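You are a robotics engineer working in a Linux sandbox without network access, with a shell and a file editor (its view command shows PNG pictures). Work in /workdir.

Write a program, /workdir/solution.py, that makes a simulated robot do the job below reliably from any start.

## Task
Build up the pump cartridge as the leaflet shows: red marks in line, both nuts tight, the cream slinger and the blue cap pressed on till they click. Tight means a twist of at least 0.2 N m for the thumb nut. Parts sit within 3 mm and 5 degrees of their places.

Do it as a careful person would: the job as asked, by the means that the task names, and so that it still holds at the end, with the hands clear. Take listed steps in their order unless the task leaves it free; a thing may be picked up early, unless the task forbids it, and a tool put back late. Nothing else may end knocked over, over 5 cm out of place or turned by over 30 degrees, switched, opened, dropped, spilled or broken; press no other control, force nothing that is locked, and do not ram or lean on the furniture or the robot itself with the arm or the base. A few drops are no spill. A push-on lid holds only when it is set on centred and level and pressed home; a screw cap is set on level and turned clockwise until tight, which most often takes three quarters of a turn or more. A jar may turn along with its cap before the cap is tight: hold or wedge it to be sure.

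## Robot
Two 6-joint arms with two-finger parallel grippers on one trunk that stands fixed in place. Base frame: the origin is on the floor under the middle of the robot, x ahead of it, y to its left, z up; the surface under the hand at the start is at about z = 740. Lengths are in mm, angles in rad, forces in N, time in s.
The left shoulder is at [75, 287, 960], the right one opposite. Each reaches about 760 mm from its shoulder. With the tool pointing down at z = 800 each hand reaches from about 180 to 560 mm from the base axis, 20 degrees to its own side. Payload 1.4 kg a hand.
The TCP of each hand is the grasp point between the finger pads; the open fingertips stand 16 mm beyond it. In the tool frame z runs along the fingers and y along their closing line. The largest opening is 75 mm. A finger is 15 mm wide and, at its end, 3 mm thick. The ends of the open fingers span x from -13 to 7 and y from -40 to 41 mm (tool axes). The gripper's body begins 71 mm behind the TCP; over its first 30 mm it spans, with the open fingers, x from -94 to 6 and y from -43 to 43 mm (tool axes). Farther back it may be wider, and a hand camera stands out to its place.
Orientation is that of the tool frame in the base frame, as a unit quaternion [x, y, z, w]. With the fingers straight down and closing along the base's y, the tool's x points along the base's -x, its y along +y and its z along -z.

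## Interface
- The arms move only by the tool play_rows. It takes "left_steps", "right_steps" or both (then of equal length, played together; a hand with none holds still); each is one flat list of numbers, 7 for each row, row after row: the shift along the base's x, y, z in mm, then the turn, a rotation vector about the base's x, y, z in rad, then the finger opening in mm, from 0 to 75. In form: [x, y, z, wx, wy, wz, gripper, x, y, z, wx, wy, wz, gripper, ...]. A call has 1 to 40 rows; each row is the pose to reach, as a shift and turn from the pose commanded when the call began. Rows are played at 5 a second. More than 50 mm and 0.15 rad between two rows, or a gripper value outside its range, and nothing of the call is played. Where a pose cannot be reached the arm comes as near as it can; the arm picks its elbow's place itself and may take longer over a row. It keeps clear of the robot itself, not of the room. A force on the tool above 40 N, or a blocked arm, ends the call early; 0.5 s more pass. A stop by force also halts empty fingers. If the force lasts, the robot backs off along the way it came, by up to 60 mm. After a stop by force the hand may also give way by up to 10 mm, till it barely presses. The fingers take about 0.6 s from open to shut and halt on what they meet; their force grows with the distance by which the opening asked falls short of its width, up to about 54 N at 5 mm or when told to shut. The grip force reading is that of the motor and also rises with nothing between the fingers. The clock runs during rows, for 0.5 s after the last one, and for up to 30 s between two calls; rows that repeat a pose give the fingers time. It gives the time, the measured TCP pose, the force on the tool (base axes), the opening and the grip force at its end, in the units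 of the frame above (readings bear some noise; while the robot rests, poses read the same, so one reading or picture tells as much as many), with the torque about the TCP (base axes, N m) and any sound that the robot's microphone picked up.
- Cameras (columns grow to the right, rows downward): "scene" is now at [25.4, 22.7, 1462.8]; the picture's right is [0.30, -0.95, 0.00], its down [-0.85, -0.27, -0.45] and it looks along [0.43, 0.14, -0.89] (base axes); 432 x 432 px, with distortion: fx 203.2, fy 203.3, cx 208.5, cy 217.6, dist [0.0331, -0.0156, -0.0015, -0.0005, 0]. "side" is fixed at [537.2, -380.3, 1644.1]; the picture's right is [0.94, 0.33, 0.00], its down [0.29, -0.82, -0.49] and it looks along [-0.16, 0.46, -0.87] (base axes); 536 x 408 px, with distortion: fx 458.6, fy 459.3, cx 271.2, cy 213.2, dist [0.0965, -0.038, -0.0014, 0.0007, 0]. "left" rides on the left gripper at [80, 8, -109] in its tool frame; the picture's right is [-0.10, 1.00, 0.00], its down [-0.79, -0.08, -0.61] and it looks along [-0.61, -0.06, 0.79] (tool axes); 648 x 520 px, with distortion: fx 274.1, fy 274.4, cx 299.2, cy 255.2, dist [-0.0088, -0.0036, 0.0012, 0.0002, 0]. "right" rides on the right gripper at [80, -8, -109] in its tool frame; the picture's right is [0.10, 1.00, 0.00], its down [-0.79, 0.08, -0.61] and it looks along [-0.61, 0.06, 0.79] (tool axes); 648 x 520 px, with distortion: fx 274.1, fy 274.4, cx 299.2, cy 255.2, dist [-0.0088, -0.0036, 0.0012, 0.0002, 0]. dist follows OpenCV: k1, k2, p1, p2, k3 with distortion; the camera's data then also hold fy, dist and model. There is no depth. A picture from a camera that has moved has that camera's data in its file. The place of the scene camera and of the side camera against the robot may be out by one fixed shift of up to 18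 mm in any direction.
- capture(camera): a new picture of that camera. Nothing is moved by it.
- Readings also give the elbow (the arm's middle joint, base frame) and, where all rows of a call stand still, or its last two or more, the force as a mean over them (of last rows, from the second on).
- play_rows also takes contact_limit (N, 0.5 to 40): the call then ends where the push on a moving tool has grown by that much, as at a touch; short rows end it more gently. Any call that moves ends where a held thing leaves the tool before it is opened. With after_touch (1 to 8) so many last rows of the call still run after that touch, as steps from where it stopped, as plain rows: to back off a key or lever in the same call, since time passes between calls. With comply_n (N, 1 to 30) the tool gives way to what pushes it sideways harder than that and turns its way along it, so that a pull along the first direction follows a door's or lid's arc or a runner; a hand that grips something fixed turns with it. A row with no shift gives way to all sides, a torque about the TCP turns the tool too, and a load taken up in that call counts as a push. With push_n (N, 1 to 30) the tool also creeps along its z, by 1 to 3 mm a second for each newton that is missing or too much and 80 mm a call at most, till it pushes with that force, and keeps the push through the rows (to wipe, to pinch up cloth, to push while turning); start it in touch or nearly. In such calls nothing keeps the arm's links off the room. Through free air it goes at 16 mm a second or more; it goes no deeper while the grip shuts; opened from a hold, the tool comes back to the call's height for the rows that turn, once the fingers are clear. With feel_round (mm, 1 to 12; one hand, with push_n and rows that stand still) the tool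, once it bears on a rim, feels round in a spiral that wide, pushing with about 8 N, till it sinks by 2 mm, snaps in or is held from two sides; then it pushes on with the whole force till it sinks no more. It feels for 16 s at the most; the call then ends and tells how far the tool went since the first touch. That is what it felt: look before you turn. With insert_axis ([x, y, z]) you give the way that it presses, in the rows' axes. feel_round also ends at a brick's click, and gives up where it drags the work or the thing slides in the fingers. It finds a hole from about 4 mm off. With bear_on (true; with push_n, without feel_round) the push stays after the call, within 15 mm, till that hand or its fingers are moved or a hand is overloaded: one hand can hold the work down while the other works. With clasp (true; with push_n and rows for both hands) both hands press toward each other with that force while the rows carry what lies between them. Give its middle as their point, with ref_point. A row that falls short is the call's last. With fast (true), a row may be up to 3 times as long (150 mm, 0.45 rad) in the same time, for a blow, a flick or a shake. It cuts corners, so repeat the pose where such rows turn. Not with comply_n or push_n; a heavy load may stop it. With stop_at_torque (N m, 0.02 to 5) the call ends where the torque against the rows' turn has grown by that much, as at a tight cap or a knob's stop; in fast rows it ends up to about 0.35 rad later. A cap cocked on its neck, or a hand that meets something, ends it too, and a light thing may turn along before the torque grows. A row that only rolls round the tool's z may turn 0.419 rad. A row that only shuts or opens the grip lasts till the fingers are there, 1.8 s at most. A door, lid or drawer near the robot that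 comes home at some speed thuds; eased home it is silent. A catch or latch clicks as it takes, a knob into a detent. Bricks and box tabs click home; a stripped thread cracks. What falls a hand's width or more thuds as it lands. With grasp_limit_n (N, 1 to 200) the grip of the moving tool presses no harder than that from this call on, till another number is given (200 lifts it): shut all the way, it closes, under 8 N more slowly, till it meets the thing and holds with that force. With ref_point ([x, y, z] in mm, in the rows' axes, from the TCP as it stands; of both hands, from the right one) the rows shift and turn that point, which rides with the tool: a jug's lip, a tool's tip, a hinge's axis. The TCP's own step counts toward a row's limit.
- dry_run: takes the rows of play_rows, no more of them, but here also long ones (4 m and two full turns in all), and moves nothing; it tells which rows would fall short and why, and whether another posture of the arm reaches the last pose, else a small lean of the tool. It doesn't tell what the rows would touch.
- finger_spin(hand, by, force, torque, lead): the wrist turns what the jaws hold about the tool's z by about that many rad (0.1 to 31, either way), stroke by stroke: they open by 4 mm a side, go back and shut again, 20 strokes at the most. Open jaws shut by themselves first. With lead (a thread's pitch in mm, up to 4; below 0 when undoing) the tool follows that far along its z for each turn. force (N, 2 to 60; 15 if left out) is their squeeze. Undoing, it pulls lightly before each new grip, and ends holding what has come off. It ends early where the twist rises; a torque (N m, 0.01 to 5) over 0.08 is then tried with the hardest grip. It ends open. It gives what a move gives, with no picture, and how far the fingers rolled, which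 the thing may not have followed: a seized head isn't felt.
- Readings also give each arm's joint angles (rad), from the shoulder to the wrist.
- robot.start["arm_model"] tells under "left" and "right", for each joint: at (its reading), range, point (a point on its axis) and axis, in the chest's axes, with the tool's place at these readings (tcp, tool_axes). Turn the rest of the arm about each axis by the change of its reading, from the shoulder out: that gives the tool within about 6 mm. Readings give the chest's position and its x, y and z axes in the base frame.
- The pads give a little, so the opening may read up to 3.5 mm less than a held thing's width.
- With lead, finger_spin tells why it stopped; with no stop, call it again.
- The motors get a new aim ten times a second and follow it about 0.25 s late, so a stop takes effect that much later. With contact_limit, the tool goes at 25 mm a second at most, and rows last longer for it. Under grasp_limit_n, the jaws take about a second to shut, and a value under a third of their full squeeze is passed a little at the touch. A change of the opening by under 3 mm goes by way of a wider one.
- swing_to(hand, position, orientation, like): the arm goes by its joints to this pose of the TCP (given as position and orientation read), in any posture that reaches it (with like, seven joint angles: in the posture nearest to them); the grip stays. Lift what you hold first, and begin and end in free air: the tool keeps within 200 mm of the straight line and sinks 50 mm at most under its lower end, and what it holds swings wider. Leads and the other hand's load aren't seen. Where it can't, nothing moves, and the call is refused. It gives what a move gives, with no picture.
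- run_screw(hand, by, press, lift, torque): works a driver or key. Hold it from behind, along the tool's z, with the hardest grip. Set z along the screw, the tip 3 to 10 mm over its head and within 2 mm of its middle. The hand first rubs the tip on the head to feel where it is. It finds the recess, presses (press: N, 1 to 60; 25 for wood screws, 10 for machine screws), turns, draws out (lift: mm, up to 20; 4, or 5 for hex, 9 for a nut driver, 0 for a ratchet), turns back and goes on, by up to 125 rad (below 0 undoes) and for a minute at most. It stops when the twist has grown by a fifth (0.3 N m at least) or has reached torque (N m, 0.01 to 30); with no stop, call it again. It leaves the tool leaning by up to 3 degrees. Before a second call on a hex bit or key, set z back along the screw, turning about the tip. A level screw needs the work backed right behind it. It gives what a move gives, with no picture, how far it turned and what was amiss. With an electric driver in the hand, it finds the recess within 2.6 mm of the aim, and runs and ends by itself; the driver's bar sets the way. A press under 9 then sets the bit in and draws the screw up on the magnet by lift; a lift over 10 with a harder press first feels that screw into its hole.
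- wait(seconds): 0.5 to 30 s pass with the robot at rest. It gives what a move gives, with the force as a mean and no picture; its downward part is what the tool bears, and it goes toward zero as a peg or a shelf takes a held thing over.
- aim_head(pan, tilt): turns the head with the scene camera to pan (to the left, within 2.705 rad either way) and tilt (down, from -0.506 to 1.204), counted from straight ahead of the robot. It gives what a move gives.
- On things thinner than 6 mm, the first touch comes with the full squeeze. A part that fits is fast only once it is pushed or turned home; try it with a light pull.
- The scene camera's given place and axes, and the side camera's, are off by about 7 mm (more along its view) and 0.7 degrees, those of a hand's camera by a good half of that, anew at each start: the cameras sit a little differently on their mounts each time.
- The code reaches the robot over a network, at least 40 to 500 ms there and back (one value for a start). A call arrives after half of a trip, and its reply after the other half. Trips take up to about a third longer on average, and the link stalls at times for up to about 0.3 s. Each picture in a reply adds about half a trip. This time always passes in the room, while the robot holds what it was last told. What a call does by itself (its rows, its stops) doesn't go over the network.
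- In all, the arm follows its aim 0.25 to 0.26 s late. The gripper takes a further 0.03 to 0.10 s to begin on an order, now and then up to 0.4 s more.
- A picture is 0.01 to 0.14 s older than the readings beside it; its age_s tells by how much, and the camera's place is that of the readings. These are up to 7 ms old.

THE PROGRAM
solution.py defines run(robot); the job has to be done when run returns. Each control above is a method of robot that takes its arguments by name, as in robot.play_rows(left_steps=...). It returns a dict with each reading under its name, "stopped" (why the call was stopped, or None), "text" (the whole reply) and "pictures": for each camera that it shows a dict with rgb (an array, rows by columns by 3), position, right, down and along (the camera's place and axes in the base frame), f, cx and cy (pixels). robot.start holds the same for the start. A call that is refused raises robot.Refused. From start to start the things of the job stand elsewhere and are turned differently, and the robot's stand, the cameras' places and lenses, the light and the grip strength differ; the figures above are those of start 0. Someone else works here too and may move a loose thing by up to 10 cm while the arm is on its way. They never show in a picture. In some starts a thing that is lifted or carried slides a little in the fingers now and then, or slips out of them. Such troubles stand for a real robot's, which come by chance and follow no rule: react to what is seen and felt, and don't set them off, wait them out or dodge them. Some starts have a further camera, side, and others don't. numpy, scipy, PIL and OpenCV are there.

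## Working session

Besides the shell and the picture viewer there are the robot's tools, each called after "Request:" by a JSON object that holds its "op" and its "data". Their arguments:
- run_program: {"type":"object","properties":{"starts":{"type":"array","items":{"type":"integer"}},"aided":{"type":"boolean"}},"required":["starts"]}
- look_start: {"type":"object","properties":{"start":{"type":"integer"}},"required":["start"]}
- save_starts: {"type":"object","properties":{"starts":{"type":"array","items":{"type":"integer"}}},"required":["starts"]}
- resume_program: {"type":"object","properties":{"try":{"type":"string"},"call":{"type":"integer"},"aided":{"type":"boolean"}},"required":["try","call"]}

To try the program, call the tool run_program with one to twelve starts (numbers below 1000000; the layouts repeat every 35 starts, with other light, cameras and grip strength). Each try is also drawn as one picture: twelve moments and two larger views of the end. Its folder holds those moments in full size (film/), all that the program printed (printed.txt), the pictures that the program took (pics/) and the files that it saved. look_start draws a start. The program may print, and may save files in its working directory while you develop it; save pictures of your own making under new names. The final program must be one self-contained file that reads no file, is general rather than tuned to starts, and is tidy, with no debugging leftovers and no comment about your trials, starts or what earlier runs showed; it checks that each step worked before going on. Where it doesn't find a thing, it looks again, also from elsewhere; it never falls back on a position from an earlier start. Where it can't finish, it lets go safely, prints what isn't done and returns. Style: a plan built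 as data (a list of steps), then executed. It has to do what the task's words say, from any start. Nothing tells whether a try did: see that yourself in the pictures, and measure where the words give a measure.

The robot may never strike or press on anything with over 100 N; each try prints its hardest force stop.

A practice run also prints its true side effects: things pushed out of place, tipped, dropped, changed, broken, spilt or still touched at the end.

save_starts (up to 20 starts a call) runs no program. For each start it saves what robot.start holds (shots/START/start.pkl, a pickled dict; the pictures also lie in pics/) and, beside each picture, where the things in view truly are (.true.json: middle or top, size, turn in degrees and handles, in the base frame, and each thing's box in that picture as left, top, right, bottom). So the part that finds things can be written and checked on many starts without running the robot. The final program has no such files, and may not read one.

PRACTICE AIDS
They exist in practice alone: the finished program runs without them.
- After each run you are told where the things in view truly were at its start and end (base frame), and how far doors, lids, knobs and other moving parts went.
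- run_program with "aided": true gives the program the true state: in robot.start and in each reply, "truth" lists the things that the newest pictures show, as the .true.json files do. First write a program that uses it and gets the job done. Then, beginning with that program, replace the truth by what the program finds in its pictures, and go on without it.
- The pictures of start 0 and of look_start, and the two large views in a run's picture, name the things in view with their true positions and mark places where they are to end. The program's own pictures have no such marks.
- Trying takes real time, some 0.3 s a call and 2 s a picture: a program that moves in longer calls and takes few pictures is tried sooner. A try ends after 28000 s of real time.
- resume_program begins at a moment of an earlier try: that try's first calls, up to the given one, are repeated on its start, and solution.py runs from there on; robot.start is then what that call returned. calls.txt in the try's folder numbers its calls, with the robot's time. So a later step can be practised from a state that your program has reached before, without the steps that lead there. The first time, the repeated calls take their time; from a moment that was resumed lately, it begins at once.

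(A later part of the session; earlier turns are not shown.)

Request:
{"op": "run_program", "data": {"starts": [176,177,180,181,182,183,185,186,188,189,192,194], "aided": true}}

```text
start 176: the program ran to its end; ended at 3329 s after 1118 calls; force stops 1, the hardest at 40 N; side effects: none; picture: runs/033_start176/film.png
truly, at the start (base frame, mm): cartridge stand middle [566.0, 100.0, 794.0], turned -79.0 degrees; thick stator ring middle [415.0, 207.0, 751.0], turned -163.0 degrees; middle plate middle [506.0, 481.0, 760.0], turned 80.0 degrees; thin stator ring middle [557.0, 375.0, 763.0], turned 14.0 degrees; end cover middle [617.0, 547.0, 758.0], turned -122.0 degrees; tall rotor middle [545.0, 248.0, 766.0], turned 37.0 degrees; short rotor middle [663.0, 397.0, 762.0], turned -85.0 degrees; long vane middle [381.0, -90.0, 760.0], turned -90.0 degrees; short vane middle [598.0, -9.0, 748.0], turned 108.0 degrees; dowel pin middle [446.0, -90.0, 759.0], turned -90.0 degrees; clamp washer middle [446.0, -200.0, 764.0], turned -90.0 degrees; long vane middle [381.0, -145.0, 760.0], turned -90.0 degrees; short vane middle [449.0, 93.0, 748.0], turned 159.0 degrees; dowel pin middle [446.0, -145.0, 759.0], turned -90.0 degrees; clamp washer middle [446.0, -255.0, 764.0], turned -90.0 degrees; bearing bush middle [311.0, -194.0, 748.0], turned -18.0 degrees
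truly, at the end (base frame, mm): cartridge stand middle [566.0, 100.0, 794.0], turned -79.0 degrees; thick stator ring middle [567.0, 99.0, 785.0], turned -79.0 degrees; middle plate middle [566.0, 100.0, 801.0], turned -79.0 degrees; thin stator ring middle [567.0, 100.0, 814.0], turned -79.0 degrees; end cover middle [567.0, 99.0, 828.0], turned -79.0 degrees; tall rotor middle [566.0, 99.0, 789.0], turned 102.0 degrees; short rotor middle [566.0, 99.0, 828.0], turned -79.0 degrees; long vane middle [563.0, 114.0, 785.0], turned -78.0 degrees; short vane middle [598.0, -9.0, 748.0], turned 108.0 degrees; dowel pin middle [577.0, 130.0, 775.0], turned -63.0 degrees; clamp washer middle [574.0, 60.0, 836.0], turned -147.0 degrees; long vane middle [569.0, 85.0, 785.0], turned -78.0 degrees; short vane middle [563.0, 116.0, 814.0], turned -79.0 degrees; dowel pin middle [588.0, 76.0, 775.0], turned -94.0 degrees; clamp washer middle [558.0, 140.0, 836.0], turned -108.0 degrees; bearing bush middle [567.0, 99.0, 833.0], turned 51.0 degrees

start 177: the program ran to its end; ended at 1893 s after 714 calls; force stops 0; side effects: none; picture: runs/033_start177/film.png
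truly, at the start (base frame, mm): cartridge stand middle [438.0, 153.0, 794.0], turned 136.0 degrees; thick stator ring middle [596.0, 451.0, 751.0], turned -22.0 degrees; middle plate middle [409.0, 546.0, 760.0], turned -97.0 degrees; thin stator ring middle [297.0, 455.0, 763.0], turned 46.0 degrees; end cover middle [392.0, 411.0, 761.0], turned -97.0 degrees; tall rotor middle [501.0, 286.0, 766.0], turned -96.0 degrees; short rotor middle [385.0, 290.0, 762.0], turned 123.0 degrees; long vane middle [331.0, -40.0, 760.0], turned -90.0 degrees; short vane middle [289.0, 63.0, 748.0], turned 74.0 degrees; dowel pin middle [396.0, -40.0, 759.0], turned -90.0 degrees; clamp washer middle [396.0, -150.0, 764.0], turned -90.0 degrees; long vane middle [331.0, -95.0, 760.0], turned -90.0 degrees; short vane middle [369.0, -265.0, 748.0], turned 19.0 degrees; dowel pin middle [396.0, -95.0, 759.0], turned -90.0 degrees; clamp washer middle [396.0, -205.0, 764.0], turned -90.0 degrees; bearing bush middle [275.0, -283.0, 748.0], turned -170.0 degrees
truly, at the end (base frame, mm): cartridge stand middle [438.0, 153.0, 794.0], turned 136.0 degrees; thick stator ring middle [437.0, 153.0, 785.0], turned 136.0 degrees; middle plate middle [437.0, 153.0, 801.0], turned 136.0 degrees; thin stator ring middle [437.0, 153.0, 814.0], turned 136.0 degrees; end cover middle [437.0, 152.0, 828.0], turned 136.0 degrees; tall rotor middle [438.0, 153.0, 789.0], turned -45.0 degrees; short rotor middle [437.0, 153.0, 828.0], turned 135.0 degrees; short vane middle [425.0, 165.0, 814.0], turned 135.0 degrees; clamp washer middle [409.0, 181.0, 836.0], turned -72.0 degrees; clamp washer middle [467.0, 124.0, 836.0], turned -44.0 degrees; bearing bush middle [437.0, 153.0, 833.0],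 turned -52.0 degrees; exhaust valve middle [422.0, 137.0, 835.0], turned 37.0 degrees; thumb nut middle [467.0, 124.0, 847.0], turned -141.0 degrees; thumb nut middle [409.0, 181.0, 847.0], turned -32.0 degrees; gas ballast cap middle [452.0, 168.0, 838.0], turned 174.0 degrees; oil slinger middle [437.0, 153.0, 848.0], turned 111.0 degrees

start 180: the program ran to its end; ended at 1969 s after 723 calls; force stops 0; side effects: none; picture: runs/033_start180/film.png
truly, at the start (base frame, mm): cartridge stand middle [524.0, 233.0, 794.0], turned 178.0 degrees; thick stator ring middle [364.0, 132.0, 751.0], turned 27.0 degrees; middle plate middle [514.0, 560.0, 760.0], turned 96.0 degrees; thin stator ring middle [379.0, 549.0, 763.0], turned 39.0 degrees; end cover middle [499.0, 394.0, 761.0], turned -88.0 degrees; tall rotor middle [621.0, 97.0, 766.0], turned -82.0 degrees; short rotor middle [598.0, 586.0, 777.0], turned 84.0 degrees; long vane middle [381.0, -40.0, 760.0], turned -90.0 degrees; short vane middle [440.0, -294.0, 748.0], turned 69.0 degrees; dowel pin middle [446.0, -40.0, 759.0], turned -90.0 degrees; clamp washer middle [446.0, -150.0, 764.0], turned -90.0 degrees; long vane middle [381.0, -95.0, 760.0], turned -90.0 degrees; short vane middle [320.0, -106.0, 748.0], turned -3.0 degrees; dowel pin middle [446.0, -95.0, 759.0], turned -90.0 degrees; clamp washer middle [446.0, -205.0, 764.0], turned -90.0 degrees; bearing bush middle [445.0, 42.0, 748.0], turned -110.0 degrees
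truly, at the end (base frame, mm): cartridge stand middle [431.0, 235.0, 794.0], turned 179.0 degrees; thick stator ring middle [431.0, 235.0, 785.0], turned 179.0 degrees; middle plate middle [431.0, 235.0, 801.0], turned 179.0 degrees; thin stator ring middle [431.0, 234.0, 814.0], turned 179.0 degrees; end cover middle [430.0, 234.0, 828.0], turned 179.0 degrees; tall rotor middle [431.0, 235.0, 789.0], turned 179.0 degrees; short rotor middle [431.0, 234.0, 828.0], turned -1.0 degrees; clamp washer middle [391.0, 235.0, 836.0], turned -33.0 degrees; clamp washer middle [471.0, 234.0, 836.0], turned -125.0 degrees; bearing bush middle [430.0, 234.0, 833.0], turned 147.0 degrees; exhaust valve middle [429.0, 212.0, 835.0], turned -57.0 degrees; thumb nut middle [471.0, 234.0, 847.0], turned 169.0 degrees; thumb nut middle [390.0, 236.0, 847.0], turned -47.0 degrees; gas ballast cap middle [430.0, 255.0, 838.0], turned -67.0 degrees; oil slinger middle [431.0, 234.0, 848.0], turned -52.0 degrees; castings board middle [497.0, 462.0, 747.0], turned -88.0 degrees

start 181: the program ran to its end; ended at 2522 s after 849 calls; force stops 0; side effects: none; picture: runs/033_start181/film.png
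truly, at the start (base frame, mm): cartridge stand middle [496.0, 224.0, 794.0], turned -7.0 degrees; thick stator ring middle [392.0, 455.0, 766.0], turned -87.0 degrees; middle plate middle [399.0, 560.0, 760.0], turned 177.0 degrees; thin stator ring middle [338.0, 314.0, 748.0], turned -138.0 degrees; end cover middle [593.0, 399.0, 760.0], turned -145.0 degrees; tall rotor middle [472.0, 678.0, 764.0], turned 56.0 degrees; short rotor middle [582.0, 537.0, 777.0], turned -40.0 degrees; long vane middle [381.0, 10.0, 760.0], turned -90.0 degrees; short vane middle [542.0, 95.0, 748.0], turned -87.0 degrees; dowel pin middle [446.0, 10.0, 759.0], turned -90.0 degrees; clamp washer middle [446.0, -100.0, 764.0], turned -90.0 degrees; long vane middle [381.0, -45.0, 760.0], turned -90.0 degrees; short vane middle [538.0, -283.0, 748.0], turned -23.0 degrees; dowel pin middle [446.0, -45.0, 759.0], turned -90.0 degrees; clamp washer middle [446.0, -155.0, 764.0], turned -90.0 degrees; bearing bush middle [489.0, -312.0, 748.0], turned 129.0 degrees
truly, at the end (base frame, mm): cartridge stand middle [496.0, 224.0, 794.0], turned -7.0 degrees; thick stator ring middle [497.0, 224.0, 785.0], turned -7.0 degrees; middle plate middle [497.0, 224.0, 801.0], turned 173.0 degrees; thin stator ring middle [497.0, 224.0, 814.0], turned -8.0 degrees; end cover middle [497.0, 225.0, 828.0], turned -8.0 degrees; tall rotor middle [497.0, 224.0, 789.0], turned -7.0 degrees; short rotor middle [497.0, 225.0, 828.0], turned -7.0 degrees; clamp washer middle [537.0, 219.0, 836.0], turned -44.0 degrees; clamp washer middle [456.0, 230.0, 836.0], turned -46.0 degrees; bearing bush middle [497.0, 225.0, 833.0], turned 178.0 degrees; exhaust valve middle [789.0, -137.0, 750.0], turned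 -1.0 degrees; thumb nut middle [456.0, 229.0, 847.0], turned 169.0 degrees; thumb nut middle [537.0, 219.0, 847.0], turned 136.0 degrees; gas ballast cap middle [494.0, 203.0, 838.0], turned -145.0 degrees; oil slinger middle [497.0, 225.0, 848.0], turned 103.0 degrees; small parts board middle [486.0, -75.0, 751.0], turned -90.0 degrees

start 182: the program ran to its end; ended at 2277 s after 788 calls; force stops 0; side effects: none; picture: runs/033_start182/film.png
truly, at the start (base frame, mm): cartridge stand middle [631.0, 74.0, 794.0], turned 80.0 degrees; thick stator ring middle [403.0, 140.0, 751.0], turned -24.0 degrees; middle plate middle [691.0, 437.0, 754.0], turned 9.0 degrees; thin stator ring middle [356.0, 554.0, 757.0], turned 40.0 degrees; end cover middle [418.0, 298.0, 761.0], turned -82.0 degrees; tall rotor middle [635.0, 209.0, 766.0], turned -176.0 degrees; short rotor middle [595.0, 428.0, 777.0], turned 92.0 degrees; long vane middle [431.0, -90.0, 760.0], turned -90.0 degrees; short vane middle [453.0, -379.0, 748.0], turned -125.0 degrees; dowel pin middle [496.0, -90.0, 759.0], turned -90.0 degrees; clamp washer middle [496.0, -200.0, 764.0], turned -90.0 degrees; long vane middle [431.0, -145.0, 760.0], turned -90.0 degrees; dowel pin middle [496.0, -145.0, 759.0], turned -90.0 degrees; clamp washer middle [496.0, -255.0, 764.0], turned -90.0 degrees; bearing bush middle [595.0, -356.0, 748.0], turned 175.0 degrees; exhaust valve middle [672.0, -35.0, 750.0], turned -85.0 degrees
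truly, at the end (base frame, mm): cartridge stand middle [359.0, 90.0, 794.0], turned 112.0 degrees; thick stator ring middle [358.0, 91.0, 785.0], turned 113.0 degrees; middle plate middle [360.0, 90.0, 801.0], turned -68.0 degrees; thin stator ring middle [360.0, 90.0, 814.0], turned 113.0 degrees; end cover middle [359.0, 91.0, 828.0], turned 112.0 degrees; tall rotor middle [359.0, 90.0, 789.0], turned 113.0 degrees; short rotor middle [359.0, 90.0, 828.0], turned 113.0 degrees; long vane middle [353.0, 104.0, 785.0], turned -68.0 degrees; clamp washer middle [375.0, 53.0, 836.0], turned 68.0 degrees; long vane middle [364.0, 77.0, 785.0], turned -69.0 degrees; clamp washer middle [344.0, 127.0, 836.0], turned 41.0 degrees; bearing bush middle [359.0, 90.0, 833.0], turned -144.0 degrees; exhaust valve middle [339.0, 83.0, 835.0], turned -32.0 degrees; thumb nut middle [343.0, 128.0, 847.0], turned 57.0 degrees; thumb nut middle [374.0, 53.0, 847.0], turned -145.0 degrees; gas ballast cap middle [379.0, 99.0, 838.0], turned -16.0 degrees

start 183: the program ran to its end; ended at 2421 s after 808 calls; force stops 0; side effects: none; picture: runs/033_start183/film.png
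truly, at the start (base frame, mm): cartridge stand middle [478.0, 135.0, 794.0], turned -112.0 degrees; thick stator ring middle [362.0, 346.0, 766.0], turned 14.0 degrees; middle plate middle [352.0, 513.0, 760.0], turned 15.0 degrees; thin stator ring middle [253.0, 615.0, 757.0], turned 105.0 degrees; end cover middle [483.0, 358.0, 761.0], turned 4.0 degrees; tall rotor middle [274.0, 158.0, 766.0], turned -154.0 degrees; short rotor middle [204.0, 354.0, 769.0], turned 135.0 degrees; long vane middle [280.0, -37.0, 760.0], turned -86.0 degrees; short vane middle [354.0, -342.0, 748.0], turned -145.0 degrees; dowel pin middle [345.0, -32.0, 759.0], turned -86.0 degrees; clamp washer middle [352.0, -142.0, 764.0], turned -86.0 degrees; long vane middle [284.0, -91.0, 760.0], turned -86.0 degrees; short vane middle [254.0, -258.0, 748.0], turned 139.0 degrees; dowel pin middle [349.0, -87.0, 759.0], turned -86.0 degrees; clamp washer middle [356.0, -197.0, 764.0], turned -86.0 degrees; bearing bush middle [207.0, -152.0, 748.0], turned 83.0 degrees
truly, at the end (base frame, mm): cartridge stand middle [478.0, 135.0, 794.0], turned -112.0 degrees; thick stator ring middle [479.0, 136.0, 785.0], turned -112.0 degrees; middle plate middle [479.0, 136.0, 801.0], turned 68.0 degrees; thin stator ring middle [479.0, 136.0, 814.0], turned -112.0 degrees; end cover middle [479.0, 135.0, 828.0], turned -111.0 degrees; tall rotor middle [479.0, 136.0, 789.0], turned -112.0 degrees; short rotor middle [478.0, 135.0, 828.0], turned -111.0 degrees; short vane middle [472.0, 121.0, 814.0], turned -113.0 degrees; clamp washer middle [464.0, 97.0, 836.0], turned -52.0 degrees; clamp washer middle [494.0, 173.0, 836.0], turned -162.0 degrees; bearing bush middle [479.0, 136.0,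 833.0], turned -61.0 degrees; exhaust valve middle [498.0, 128.0, 835.0], turned -67.0 degrees; thumb nut middle [494.0, 173.0, 847.0], turned -109.0 degrees; thumb nut middle [463.0, 98.0, 847.0], turned 51.0 degrees; gas ballast cap middle [459.0, 143.0, 838.0], turned -135.0 degrees; oil slinger middle [478.0, 135.0, 848.0], turned -159.0 degrees

start 185: the program ran to its end; ended at 1980 s after 713 calls; force stops 0; side effects: none; picture: runs/033_start185/film.png
truly, at the start (base frame, mm): cartridge stand middle [526.0, 184.0, 794.0], turned -84.0 degrees; thick stator ring middle [305.0, 540.0, 759.0], turned -81.0 degrees; middle plate middle [379.0, 256.0, 745.0], turned 140.0 degrees; thin stator ring middle [434.0, 614.0, 763.0], turned 117.0 degrees; end cover middle [423.0, 469.0, 761.0], turned -177.0 degrees; tall rotor middle [643.0, 223.0, 766.0], turned -137.0 degrees; short rotor middle [668.0, 534.0, 755.0], turned -155.0 degrees; long vane middle [381.0, -40.0, 760.0], turned -90.0 degrees; short vane middle [559.0, 41.0, 748.0], turned -118.0 degrees; dowel pin middle [446.0, -40.0, 759.0], turned -90.0 degrees; clamp washer middle [446.0, -150.0, 764.0], turned -90.0 degrees; long vane middle [381.0, -95.0, 760.0], turned -90.0 degrees; short vane middle [580.0, -295.0, 748.0], turned -74.0 degrees; dowel pin middle [446.0, -95.0, 759.0], turned -90.0 degrees; clamp washer middle [446.0, -205.0, 764.0], turned -90.0 degrees; bearing bush middle [502.0, 38.0, 748.0], turned 89.0 degrees
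truly, at the end (base frame, mm): cartridge stand middle [461.0, 155.0, 794.0], turned -81.0 degrees; thick stator ring middle [462.0, 154.0, 785.0], turned -81.0 degrees; middle plate middle [461.0, 155.0, 801.0], turned -81.0 degrees; thin stator ring middle [462.0, 154.0, 814.0], turned -81.0 degrees; end cover middle [462.0, 155.0, 828.0], turned -81.0 degrees; tall rotor middle [462.0, 155.0, 789.0], turned -81.0 degrees; short rotor middle [461.0, 155.0, 828.0], turned -81.0 degrees; long vane middle [464.0, 139.0, 785.0], turned -81.0 degrees; short vane middle [464.0, 138.0, 814.0], turned -82.0 degrees; clamp washer middle [468.0, 115.0, 836.0], turned -135.0 degrees; clamp washer middle [455.0, 194.0, 836.0], turned -85.0 degrees; bearing bush middle [461.0, 155.0, 833.0], turned -112.0 degrees; exhaust valve middle [483.0, 158.0, 835.0], turned 179.0 degrees; thumb nut middle [455.0, 195.0, 847.0], turned 160.0 degrees; thumb nut middle [468.0, 115.0, 847.0], turned 99.0 degrees; gas ballast cap middle [441.0, 152.0, 838.0], turned 84.0 degrees

start 186: the program ran to its end; ended at 2141 s after 731 calls; force stops 0; side effects: none; picture: runs/033_start186/film.png
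truly, at the start (base frame, mm): cartridge stand middle [558.0, 165.0, 794.0], turned 171.0 degrees; thick stator ring middle [370.0, 303.0, 751.0], turned 172.0 degrees; middle plate middle [394.0, 613.0, 760.0], turned -86.0 degrees; thin stator ring middle [347.0, 464.0, 763.0], turned -128.0 degrees; end cover middle [510.0, 535.0, 761.0], turned 94.0 degrees; tall rotor middle [566.0, 296.0, 766.0], turned 7.0 degrees; short rotor middle [612.0, 502.0, 777.0], turned 141.0 degrees; long vane middle [381.0, 10.0, 760.0], turned -90.0 degrees; short vane middle [434.0, 107.0, 748.0], turned 34.0 degrees; dowel pin middle [446.0, 10.0, 759.0], turned -90.0 degrees; clamp washer middle [446.0, -100.0, 764.0], turned -90.0 degrees; long vane middle [381.0, -45.0, 760.0], turned -90.0 degrees; dowel pin middle [446.0, -45.0, 759.0], turned -90.0 degrees; clamp washer middle [446.0, -155.0, 764.0], turned -90.0 degrees; bearing bush middle [644.0, 61.0, 748.0], turned 85.0 degrees; exhaust valve middle [336.0, 49.0, 750.0], turned 18.0 degrees
truly, at the end (base frame, mm): cartridge stand middle [485.0, 152.0, 794.0], turned 141.0 degrees; thick stator ring middle [485.0, 151.0, 785.0], turned 141.0 degrees; middle plate middle [485.0, 152.0, 801.0], turned 141.0 degrees; thin stator ring middle [484.0, 151.0, 814.0], turned 141.0 degrees; end cover middle [485.0, 152.0, 828.0], turned 141.0 degrees; tall rotor middle [485.0, 151.0, 789.0], turned 141.0 degrees; short rotor middle [484.0, 151.0, 828.0], turned 142.0 degrees; short vane middle [471.0, 162.0, 814.0], turned -39.0 degrees; clamp washer middle [452.0, 177.0, 836.0], turned -122.0 degrees; clamp washer middle [517.0, 126.0, 836.0], turned -108.0 degrees; bearing bush middle [485.0, 152.0, 833.0], turned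 140.0 degrees; exhaust valve middle [471.0, 136.0, 835.0], turned -73.0 degrees; thumb nut middle [516.0, 126.0, 847.0], turned -79.0 degrees; thumb nut middle [453.0, 177.0, 847.0], turned 50.0 degrees; gas ballast cap middle [498.0, 169.0, 838.0], turned -103.0 degrees; oil slinger middle [484.0, 151.0, 848.0], turned 130.0 degrees

start 188: the program ran to its end; ended at 2058 s after 720 calls; force stops 0; side effects: none; picture: runs/033_start188/film.png
truly, at the start (base frame, mm): cartridge stand middle [419.0, 188.0, 794.0], turned -179.0 degrees; thick stator ring middle [566.0, 560.0, 766.0], turned 22.0 degrees; middle plate middle [393.0, 517.0, 760.0], turned -148.0 degrees; thin stator ring middle [263.0, 590.0, 757.0], turned -90.0 degrees; end cover middle [340.0, 399.0, 761.0], turned 0.0 degrees; tall rotor middle [292.0, 228.0, 766.0], turned 38.0 degrees; short rotor middle [549.0, 375.0, 777.0], turned -106.0 degrees; long vane middle [331.0, -40.0, 760.0], turned -90.0 degrees; short vane middle [665.0, -174.0, 748.0], turned 52.0 degrees; dowel pin middle [396.0, -40.0, 759.0], turned -90.0 degrees; clamp washer middle [396.0, -150.0, 764.0], turned -90.0 degrees; long vane middle [331.0, -95.0, 760.0], turned -90.0 degrees; short vane middle [489.0, 96.0, 748.0], turned 65.0 degrees; dowel pin middle [396.0, -95.0, 759.0], turned -90.0 degrees; clamp washer middle [396.0, -205.0, 764.0], turned -90.0 degrees; bearing bush middle [263.0, -6.0, 748.0], turned 147.0 degrees
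truly, at the end (base frame, mm): cartridge stand middle [419.0, 188.0, 794.0], turned -179.0 degrees; thick stator ring middle [419.0, 189.0, 785.0], turned -179.0 degrees; middle plate middle [419.0, 189.0, 801.0], turned -179.0 degrees; thin stator ring middle [419.0, 189.0, 814.0], turned -179.0 degrees; end cover middle [419.0, 188.0, 828.0], turned -179.0 degrees; tall rotor middle [418.0, 189.0, 789.0], turned 1.0 degrees; short rotor middle [418.0, 188.0, 828.0], turned -178.0 degrees; short vane middle [436.0, 189.0, 814.0], turned -179.0 degrees; clamp washer middle [379.0, 188.0, 836.0], turned -60.0 degrees; short vane middle [403.0, 188.0, 814.0], turned 1.0 degrees; clamp washer middle [460.0, 189.0, 836.0], turned -68.0 degrees; bearing bush middle [418.0, 189.0, 833.0], turned -46.0 degrees; exhaust valve middle [419.0, 167.0, 835.0], turned -166.0 degrees; thumb nut middle [378.0, 188.0, 847.0], turned 142.0 degrees; thumb nut middle [459.0, 189.0, 847.0], turned -75.0 degrees; gas ballast cap middle [418.0, 210.0, 838.0], turned -131.0 degrees

start 189: the program ran to its end; ended at 2311 s after 797 calls; force stops 0; side effects: none; picture: runs/033_start189/film.png
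truly, at the start (base frame, mm): cartridge stand middle [616.0, 75.0, 794.0], turned 178.0 degrees; thick stator ring middle [405.0, 385.0, 766.0], turned 174.0 degrees; middle plate middle [541.0, 402.0, 760.0], turned 173.0 degrees; thin stator ring middle [627.0, 497.0, 763.0], turned 166.0 degrees; end cover middle [390.0, 212.0, 746.0], turned 93.0 degrees; tall rotor middle [533.0, 207.0, 766.0], turned 6.0 degrees; short rotor middle [518.0, 312.0, 777.0], turned 149.0 degrees; long vane middle [431.0, -90.0, 760.0], turned -90.0 degrees; short vane middle [349.0, -174.0, 748.0], turned 90.0 degrees; dowel pin middle [496.0, -90.0, 759.0], turned -90.0 degrees; clamp washer middle [496.0, -200.0, 764.0], turned -90.0 degrees; long vane middle [431.0, -145.0, 760.0], turned -90.0 degrees; short vane middle [716.0, -90.0, 748.0], turned -54.0 degrees; dowel pin middle [496.0, -145.0, 759.0], turned -90.0 degrees; clamp washer middle [496.0, -255.0, 764.0], turned -90.0 degrees; bearing bush middle [482.0, 112.0, 748.0], turned 8.0 degrees
truly, at the end (base frame, mm): cartridge stand middle [439.0, 87.0, 794.0], turned 140.0 degrees; thick stator ring middle [439.0, 87.0, 785.0], turned 140.0 degrees; middle plate middle [439.0, 87.0, 801.0], turned 140.0 degrees; thin stator ring middle [440.0, 87.0, 814.0], turned 140.0 degrees; end cover middle [440.0, 87.0, 828.0], turned 140.0 degrees; tall rotor middle [440.0, 87.0, 789.0], turned 140.0 degrees; short rotor middle [440.0, 87.0, 828.0], turned -40.0 degrees; long vane middle [426.0, 98.0, 785.0], turned -39.0 degrees; clamp washer middle [408.0, 114.0, 836.0], turned -109.0 degrees; long vane middle [451.0, 77.0, 785.0], turned -40.0 degrees; short vane middle [449.0, -400.0, 748.0], turned -93.0 degrees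; clamp washer middle [471.0, 61.0, 836.0], turned -55.0 degrees; bearing bush middle [440.0, 87.0, 833.0], turned 60.0 degrees; exhaust valve middle [426.0, 71.0, 835.0], turned 173.0 degrees; thumb nut middle [408.0, 113.0, 847.0], turned -145.0 degrees; thumb nut middle [470.0, 61.0, 847.0], turned 15.0 degrees

start 192: the program ran to its end; ended at 2827 s after 1064 calls; force stops 0; side effects: none; picture: runs/033_start192/film.png
truly, at the start (base frame, mm): cartridge stand middle [472.0, 263.0, 794.0], turned 8.0 degrees; thick stator ring middle [298.0, 222.0, 751.0], turned -94.0 degrees; middle plate middle [407.0, 651.0, 760.0], turned 106.0 degrees; thin stator ring middle [258.0, 586.0, 756.0], turned -83.0 degrees; end cover middle [529.0, 470.0, 761.0], turned -99.0 degrees; tall rotor middle [284.0, 483.0, 764.0], turned -3.0 degrees; short rotor middle [580.0, 612.0, 770.0], turned -35.0 degrees; long vane middle [331.0, 10.0, 760.0], turned -90.0 degrees; short vane middle [412.0, 137.0, 748.0], turned -27.0 degrees; dowel pin middle [396.0, 10.0, 759.0], turned -90.0 degrees; clamp washer middle [396.0, -100.0, 764.0], turned -90.0 degrees; long vane middle [331.0, -45.0, 760.0], turned -90.0 degrees; short vane middle [267.0, -203.0, 748.0], turned 175.0 degrees; dowel pin middle [396.0, -45.0, 759.0], turned -90.0 degrees; clamp washer middle [396.0, -155.0, 764.0], turned -90.0 degrees; bearing bush middle [261.0, -80.0, 748.0], turned -12.0 degrees
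truly, at the end (base frame, mm): cartridge stand middle [472.0, 264.0, 794.0], turned 8.0 degrees; thick stator ring middle [471.0, 264.0, 785.0], turned 8.0 degrees; middle plate middle [471.0, 264.0, 801.0], turned 8.0 degrees; thin stator ring middle [472.0, 264.0, 814.0], turned 8.0 degrees; end cover middle [472.0, 263.0, 828.0], turned 8.0 degrees; short rotor middle [472.0, 264.0, 828.0], turned 8.0 degrees; long vane middle [457.0, 262.0, 785.0], turned 9.0 degrees; short vane middle [486.0, 266.0, 814.0], turned 9.0 degrees; clamp washer middle [512.0, 269.0, 836.0], turned 97.0 degrees; long vane middle [488.0, 266.0, 785.0], turned 9.0 degrees; short vane middle [455.0, 262.0, 814.0], turned 8.0 degrees; clamp washer middle [432.0, 258.0, 836.0], turned -50.0 degrees; bearing bush middle [472.0, 264.0, 833.0], turned 8.0 degrees; exhaust valve middle [470.0, 284.0, 835.0], turned 6.0 degrees; thumb nut middle [432.0, 258.0, 847.0], turned 121.0 degrees; thumb nut middle [512.0, 269.0, 847.0], turned -129.0 degrees

start 194: the program ran to its end; ended at 2096 s after 807 calls; force stops 0; side effects: none; picture: runs/033_start194/film.png
truly, at the start (base frame, mm): cartridge stand middle [566.0, 116.0, 794.0], turned 52.0 degrees; thick stator ring middle [394.0, 255.0, 761.0], turned 142.0 degrees; middle plate middle [524.0, 515.0, 760.0], turned 172.0 degrees; thin stator ring middle [526.0, 378.0, 763.0], turned -88.0 degrees; end cover middle [396.0, 97.0, 746.0], turned -65.0 degrees; tall rotor middle [673.0, 542.0, 764.0], turned 11.0 degrees; short rotor middle [431.0, 352.0, 777.0], turned 71.0 degrees; long vane middle [381.0, -90.0, 760.0], turned -90.0 degrees; short vane middle [410.0, -326.0, 748.0], turned 151.0 degrees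; dowel pin middle [446.0, -90.0, 759.0], turned -90.0 degrees; clamp washer middle [446.0, -200.0, 764.0], turned -90.0 degrees; long vane middle [381.0, -145.0, 760.0], turned -90.0 degrees; short vane middle [303.0, -126.0, 748.0], turned -29.0 degrees; dowel pin middle [446.0, -145.0, 759.0], turned -90.0 degrees; clamp washer middle [446.0, -255.0, 764.0], turned -90.0 degrees; bearing bush middle [313.0, -238.0, 748.0], turned -14.0 degrees
truly, at the end (base frame, mm): cartridge stand middle [393.0, 70.0, 794.0], turned 50.0 degrees; thick stator ring middle [393.0, 70.0, 785.0], turned 50.0 degrees; middle plate middle [393.0, 71.0, 801.0], turned 50.0 degrees; thin stator ring middle [393.0, 70.0, 814.0], turned 50.0 degrees; end cover middle [393.0, 71.0, 828.0], turned 50.0 degrees; tall rotor middle [393.0, 71.0, 789.0], turned -129.0 degrees; short rotor middle [394.0, 71.0, 828.0], turned -129.0 degrees; short vane middle [403.0, 83.0, 814.0], turned 50.0 degrees; clamp washer middle [368.0, 39.0, 836.0], turned -131.0 degrees; bearing bush middle [394.0, 71.0, 833.0], turned -94.0 degrees; exhaust valve middle [376.0, 85.0, 835.0], turned 170.0 degrees; thumb nut middle [419.0, 101.0, 847.0], turned 128.0 degrees; thumb nut middle [367.0, 39.0, 847.0], turned 58.0 degrees; gas ballast cap middle [410.0, 57.0, 838.0], turned 28.0 degrees; oil slinger middle [394.0, 71.0, 848.0], turned 81.0 degrees; small parts board middle [486.0, -175.0, 751.0], turned -90.0 degrees
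```

```bash
cd /workdir/dev; python sm.py '033*' | cut -c1-1200
```

```text
## 033_start176: 75 sv; 96 !stopped in row 4 (left hand): the force on the tool passed its limit at 40 N (the readings; 96 [survey+] stopped in row 4 (left hand): force on tool passed its limit at 40 N ; 105 [survey+] fingers, 21.2 mm apart, missed stand; 118 [survey+] fingers, 21.9 mm apart, missed stand; 131 [survey+]GAVE UP stand fingers, 21.9 mm apart, missed stand; 418 [9+] no grip was found from which short vane can be fitted x3; 658 [9+]GAVE UP short vane ('no grip was found from which short vane can be fi; 850 TQ x13; 1047 !snap x2; 1118 end real 4073s cpu 462s; 
## 033_start177: 51 sv; 53 [stand+] dowel pin is not where it was; 227 SLIP; 345 [10+] fingers, 7.9 mm apart, missed short vane; 493 TQ x9; 655 !snap x2; 714 end real 2601s cpu 194s; 
## 033_start180: 51 sv; 103 [1+] left arm cannot go straight there; 304 [9+] fingers, 8.1 mm apart, missed short vane; 484 TQ x9; 600 SLIP; 602 [15+] thumb nut does not come tight; 607 TQ; 656 !snap x2; 723 end real 2841s cpu 225s; 
## 033_start181: 63 sv; 254 SLIP; 486 TQ x10; 554 [14+] thumb nut does not come tight; 559 SLIP; 561 [14+] thumb nut does not come tight; 566 SLIP; 568 [14+] thumb nut does not come tight; 573 SLIP; 575 [14+]GAVE UP thumb nut ('thumb nut does not come tight'); 630 TQ x8; 683 [15+] thumb nut does not come tight; 689 TQ; 739 !snap x2; 790 [19+] fingers, 0.3 mm apart, missed red valve; 805 [19+] red valve cannot be gripped where it lay x2; 831 [19+]GAVE UP red valve ('red valve cannot be gripped where it lay'); 849 end real 3328s cpu 225s; 
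## 033_start182: 75 sv; 150 [stand+] dowel pin does not go in; 540 TQ x8; 731 !snap x2; 788 end real 3043s cpu 228s; 
## 033_start183: 117 sv; 169 SLIP; 383 [10+] fingers, 7.8 mm apart, missed short vane; 538 TQ x14; 737 !snap x2; 808 end real 3195s cpu 244s; 
## 033_start185: 63 sv; 65 [survey+] middle plate is not where it was; 403 [12+] left arm cannot go straight there; 462 [14+] right arm cannot go straight there; 495 TQ x7; 655 !snap x2; 713 end real 2810s cpu 209s; 
## 033_start186: 39 sv; 206 SLIP; 362 [12+] left arm cannot go straight there; 461 TQ x3; 482 SLIP; 484 [14+] thumb nut does not come tight; 490 TQ x5; 622 !snap; 662 [18+] blue cap does not go in; 675 !snap; 684 [19+] red valve is not where it was; 731 end real 2887s cpu 177s; 
## 033_start188: 57 sv; 312 [10+] fingers, 8.5 mm apart, missed short vane; 324 [10+] fingers, 8.2 mm apart, missed short vane; 495 TQ x10; 661 !snap x2; 720 end real 2819s cpu 199s; 
## 033_start189: 51 sv; 85 [survey+] fingers, 21.0 mm apart, missed stand; 99 [survey+] fingers, 22.9 mm apart, missed stand; 112 [survey+] fingers, 22.4 mm apart, missed stand; 268 [4+] left arm cannot go straight there; 406 [10+] right arm cannot go straight there x3; 409 [10+]GAVE UP short vane ('right arm cannot go straight there'); 561 TQ x10; 725 !snap x2; 797 end real 3001s cpu 253s; 
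## 033_start192: 75 sv; 252 SLIP x2; 514 TQ x10; 578 [14+] thumb nut does not come tight; 584 TQ x8; 637 [14+] thumb nut does not come tight; 643 SLIP; 645 [14+] thumb nut does not come tight; 650 SLIP; 652 [14+]GAVE UP thumb nut ('thumb nut does not come tight'); 675 [15+] right arm is hemmed in; 704 TQ x5; 741 [15+] thumb nut does not come tight; 747 TQ; 749 [15+] thumb nut does not come tight; 755 SLIP; 757 [15+]GAVE UP thumb nut ('thumb nut does not come tight'); 808 !snap; 817 [18+] blue cap is not where it was; 870 [18+] blue cap does not go in x2; 963 [18+]GAVE UP blue cap ('blue cap does not click'); 1002 [19+] blue cap does not click x3; 1059 [19+]GAVE UP red valve ('blue cap does not click'); 1064 end real 4107s cpu 291s; 
## 033_start194: 69 sv; 168 [2+] thick stator ring does not go home; 313 [8+] short rotor is not where it was; 518 TQ x13; 669 SLIP; 741 !snap x2; 807 end real 2942s cpu 253s; 
```

```bash
cd /workdir/dev; W=190 ./lg 033_start181 470 578 | grep -v settle | cut -c1-190
```

```text
 486 !! play_rows stopped in row 5 (left hand): the torque grew by the amount asked; the commanded pose is now the measured one ['stopped in row 5 (left hand): the torque grew by the amount 
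 490 is_tight False [-0.22 -0.25 0.22] 23.2 
 493 !! play_rows stopped in row 6 (left hand): the torque grew by the amount asked; the commanded pose is now the measured one ['stopped in row 6 (left hand): the torque grew by the amount 
 497 is_tight False [-0.08 0.3 0.23] 22.5 
 500 !! play_rows stopped in row 5 (left hand): the torque grew by the amount asked; the commanded pose is now the measured one ['stopped in row 5 (left hand): the torque grew by the amount 
 503 is_tight False [-0.04 0.2 0.18] 22.7 
 506 !! play_rows stopped in row 7 (left hand): the torque grew by the amount asked; the commanded pose is now the measured one ['stopped in row 7 (left hand): the torque grew by the amount 
 510 is_tight False [-0.03 0.09 0.26] 22.8 
 513 !! play_rows stopped in row 5 (left hand): the torque grew by the amount asked; the commanded pose is now the measured one ['stopped in row 5 (left hand): the torque grew by the amount 
 515 is_tight False [-0.09 0.18 0.12] 23.6 
 518 !! play_rows stopped in row 7 (left hand): the torque grew by the amount asked; the commanded pose is now the measured one ['stopped in row 7 (left hand): the torque grew by the amount 
 522 is_tight False [0.01 0.24 0.26] 23.1 
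 525 !! play_rows stopped in row 4 (left hand): the torque grew by the amount asked; the commanded pose is now the measured one ['stopped in row 4 (left hand): the torque grew by the amount 
 529 is_tight False [-0.1 0.12 0.2] 24.0 
 532 !! play_rows stopped in row 5 (left hand): the torque grew by the amount asked; the commanded pose is now the measured one ['stopped in row 5 (left hand): the torque grew by the amount 
 536 is_tight False [-0.07 -0.04 0.2] 24.0 
 539 !! play_rows stopped in row 5 (left hand): the torque grew by the amount asked; the commanded pose is now the measured one ['stopped in row 5 (left hand): the torque grew by the amount 
 543 is_tight False [-0.09 0.26 0.27] 24.6 
 546 !! play_rows stopped in row 5 (left hand): the torque grew by the amount asked; the commanded pose is now the measured one ['stopped in row 5 (left hand): the torque grew by the amount 
 550 is_tight False [-0.05 0.29 0.3] 24.5 
 554 tighten TROUBLE the thumb nut does not come tight
 554 PRINT trying again: the thumb nut does not come tight
 554 Hand.back_off 
 554 Hand.back_off 
 555 stroke left 6.6 3.1 [1.7s]
 555 stroke right -4.3 0.8 
 557 see l stand q=0.58 n=1086 d=209 [0.5 -1.7 1.4 0 -0.1 -0.4]
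 557 see l end cover q=0.82 n=715 d=183 [0.1 0.1 -0.6 0 0 0]
 557 see l thumb nut q=0.64 n=248 d=163 [0 0 0.5 -0.1 0 -0.1]
 559 !! play_rows stopped in row 21 (left hand): the held thing left the tool; the commanded pose is now the measured one ['stopped in row 21 (left hand): the held thing left the tool; the c
 561 tighten TROUBLE the thumb nut does not come tight
 561 PRINT trying again: the thumb nut does not come tight
 561 Hand.back_off 
 561 Hand.back_off 
 562 stroke left 6.6 3.1 [1.5s]
 562 stroke right -4.3 0.8 
 564 see l stand q=0.59 n=1062 d=210 [-0.3 -0.6 1.3 0 0 -0.2]
 564 see l end cover q=0.85 n=711 d=184 [0.1 0.2 -0.6 0 0 0]
 564 see l thumb nut q=0.63 n=248 d=164 [0 0 0.5 -0.1 0 -0.2]
 566 !! play_rows stopped in row 18 (left hand): the held thing left the tool; the commanded pose is now the measured one ['stopped in row 18 (left hand): the held thing left the tool; the c
 568 tighten TROUBLE the thumb nut does not come tight
 568 PRINT trying again: the thumb nut does not come tight
 568 Hand.back_off 
 568 Hand.back_off 
 569 stroke left 6.6 3.1 [1.5s]
 569 stroke right -4.3 0.8 
 571 see l stand q=0.62 n=1050 d=213 [0.5 -1.1 0 0 -0.1 -0.2]
 571 see l end cover q=0.82 n=717 d=185 [0.3 -0.1 -0.3 0 0 0]
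 571 see l thumb nut q=0.60 n=244 d=166 [0.1 -0.1 0.7 0 -0.1 -0.2]
 573 !! play_rows stopped in row 18 (left hand): the held thing left the tool; the commanded pose is now the measured one ['stopped in row 18 (left hand): the held thing left the tool; the c
 575 tighten TROUBLE the thumb nut does not come tight
 575 GAVE UP thumb nut Trouble('the thumb nut does not come tight')
 575 Hand.back_off 
 575 Hand.back_off 
 576 ==== checkpoint 15 thumb nut real 2333s cpu 176s
 576 choose_grip thumb nut at [429 -236 740] cost 1.44 left w=24.5 lean=42 [3.4s]
```

```bash
cd /workdir/dev; cat cl.py; W=170 ./lg 033_start192 500 660 | grep -v 'settle\|see ' | cut -c1-170
```

```text
import sys;sys.path.insert(0,'/workdir/dev')
from core import *
np.set_printoptions(suppress=True,precision=1,linewidth=200)
C=pickle.load(open(f'/workdir/runs/{sys.argv[1]}/calls.pkl','rb'))
f=lambda v,p=1:' '.join(f'{x:.{p}f}' for x in v)
for spec in sys.argv[2:]:
  a,b=map(int,spec.split('-'));T0=None
  for n,name,cq,q,F,M,goal,held in C:
    if a<=n<=b:
        ch=Chain(1 if name=='left' else -1);T,K=ch.forward(q),ch.forward(cq);T0=T if T0 is None else T0
        print(n,name[0],'d',f(T[:3,3]-T0[:3,3]),'yaw',f([yaw_of(T@inv(T0))],2),'| lead',f(K[:3,3]-T[:3,3]),f([yaw_of(K@inv(T))],3),'F',f(F,0),'Mz',f(M[2:],2),'lean',round(180-tilt_of(T)/DEG))
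 514 !! play_rows stopped in row 28 (left hand): the torque grew by the amount asked; the commanded pose is now the measured one ['stopped in row 28 (left hand): the torq
 517 is_tight False [-0.13 -0.34 0.23] 23.0 
 520 !! play_rows stopped in row 4 (left hand): the torque grew by the amount asked; the commanded pose is now the measured one ['stopped in row 4 (left hand): the torque
 524 is_tight False [0.06 0.05 0.22] 23.0 
 527 !! play_rows stopped in row 5 (left hand): the torque grew by the amount asked; the commanded pose is now the measured one ['stopped in row 5 (left hand): the torque
 531 is_tight False [-0.05 0.13 0.23] 22.9 
 534 !! play_rows stopped in row 6 (left hand): the torque grew by the amount asked; the commanded pose is now the measured one ['stopped in row 6 (left hand): the torque
 538 is_tight False [-0.02 0.21 0.29] 22.7 
 541 !! play_rows stopped in row 4 (left hand): the torque grew by the amount asked; the commanded pose is now the measured one ['stopped in row 4 (left hand): the torque
 543 is_tight False [-0.05 0.21 0.13] 23.6 
 546 !! play_rows stopped in row 4 (left hand): the torque grew by the amount asked; the commanded pose is now the measured one ['stopped in row 4 (left hand): the torque
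 549 is_tight False [-0.09 0.11 0.16] 23.2 
 552 !! play_rows stopped in row 5 (left hand): the torque grew by the amount asked; the commanded pose is now the measured one ['stopped in row 5 (left hand): the torque
 554 is_tight False [-0.12 0.12 0.13] 22.6 
 557 !! play_rows stopped in row 6 (left hand): the torque grew by the amount asked; the commanded pose is now the measured one ['stopped in row 6 (left hand): the torque
 561 is_tight False [-0.05 0.02 0.28] 22.8 
 564 !! play_rows stopped in row 5 (left hand): the torque grew by the amount asked; the commanded pose is now the measured one ['stopped in row 5 (left hand): the torque
 567 is_tight False [-0.12 0.25 0.22] 23.0 
 570 !! play_rows stopped in row 6 (left hand): the torque grew by the amount asked; the commanded pose is now the measured one ['stopped in row 6 (left hand): the torque
 574 is_tight False [-0.07 0.33 0.28] 22.6 
 578 tighten TROUBLE the thumb nut does not come tight
 578 PRINT trying again: the thumb nut does not come tight
 579 Hand.back_off 
 579 Hand.back_off 
 580 stroke left 6.9 3.1 [1.6s]
 580 stroke right -7.6 0.5 
 584 !! play_rows stopped in row 6 (left hand): the torque grew by the amount asked; the commanded pose is now the measured one ['stopped in row 6 (left hand): the torque
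 588 is_tight False [-0.24 0.04 0.29] 22.6 
 591 !! play_rows stopped in row 4 (left hand): the torque grew by the amount asked; the commanded pose is now the measured one ['stopped in row 4 (left hand): the torque
 594 is_tight False [-0.11 0.31 0.02] 24.0 
 597 !! play_rows stopped in row 4 (left hand): the torque grew by the amount asked; the commanded pose is now the measured one ['stopped in row 4 (left hand): the torque
 601 is_tight False [-0.02 0.06 0.25] 23.8 
 604 !! play_rows stopped in row 5 (left hand): the torque grew by the amount asked; the commanded pose is now the measured one ['stopped in row 5 (left hand): the torque
 608 is_tight False [-0.06 0.17 0.09] 23.4 
 611 !! play_rows stopped in row 4 (left hand): the torque grew by the amount asked; the commanded pose is now the measured one ['stopped in row 4 (left hand): the torque
 615 is_tight False [-0.05 0.26 0.19] 23.9 
 618 !! play_rows stopped in row 5 (left hand): the torque grew by the amount asked; the commanded pose is now the measured one ['stopped in row 5 (left hand): the torque
 621 is_tight False [-0.02 -0.02 0.11] 23.1 
 624 !! play_rows stopped in row 4 (left hand): the torque grew by the amount asked; the commanded pose is now the measured one ['stopped in row 4 (left hand): the torque
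 627 is_tight False [0.02 -0.1 0.16] 23.6 
 630 !! play_rows stopped in row 5 (left hand): the torque grew by the amount asked; the commanded pose is now the measured one ['stopped in row 5 (left hand): the torque
 633 is_tight False [-0.03 0.2 0.26] 22.8 
 637 tighten TROUBLE the thumb nut does not come tight
 637 PRINT trying again: the thumb nut does not come tight
 638 Hand.back_off 
 638 Hand.back_off 
 639 stroke left 6.9 3.1 [1.6s]
 639 stroke right -7.6 0.5 
 643 !! play_rows stopped in row 23 (left hand): the held thing left the tool; the commanded pose is now the measured one ['stopped in row 23 (left hand): the held thing 
 645 tighten TROUBLE the thumb nut does not come tight
 645 PRINT trying again: the thumb nut does not come tight
 645 Hand.back_off 
 645 Hand.back_off 
 646 stroke left 6.9 3.1 [1.5s]
 646 stroke right -7.6 0.5 
 650 !! play_rows stopped in row 24 (left hand): the held thing left the tool; the commanded pose is now the measured one ['stopped in row 24 (left hand): the held thing 
 652 tighten TROUBLE the thumb nut does not come tight
 652 GAVE UP thumb nut Trouble('the thumb nut does not come tight')
 652 Hand.back_off 
 652 Hand.back_off 
 653 ==== checkpoint 15 thumb nut real 2379s cpu 196s
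 653 choose_grip thumb nut at [329 -237 740] cost 0.95 left w=24.5 lean=30 [2.9s]
 660 close_on 23.0 of 24.5 
```

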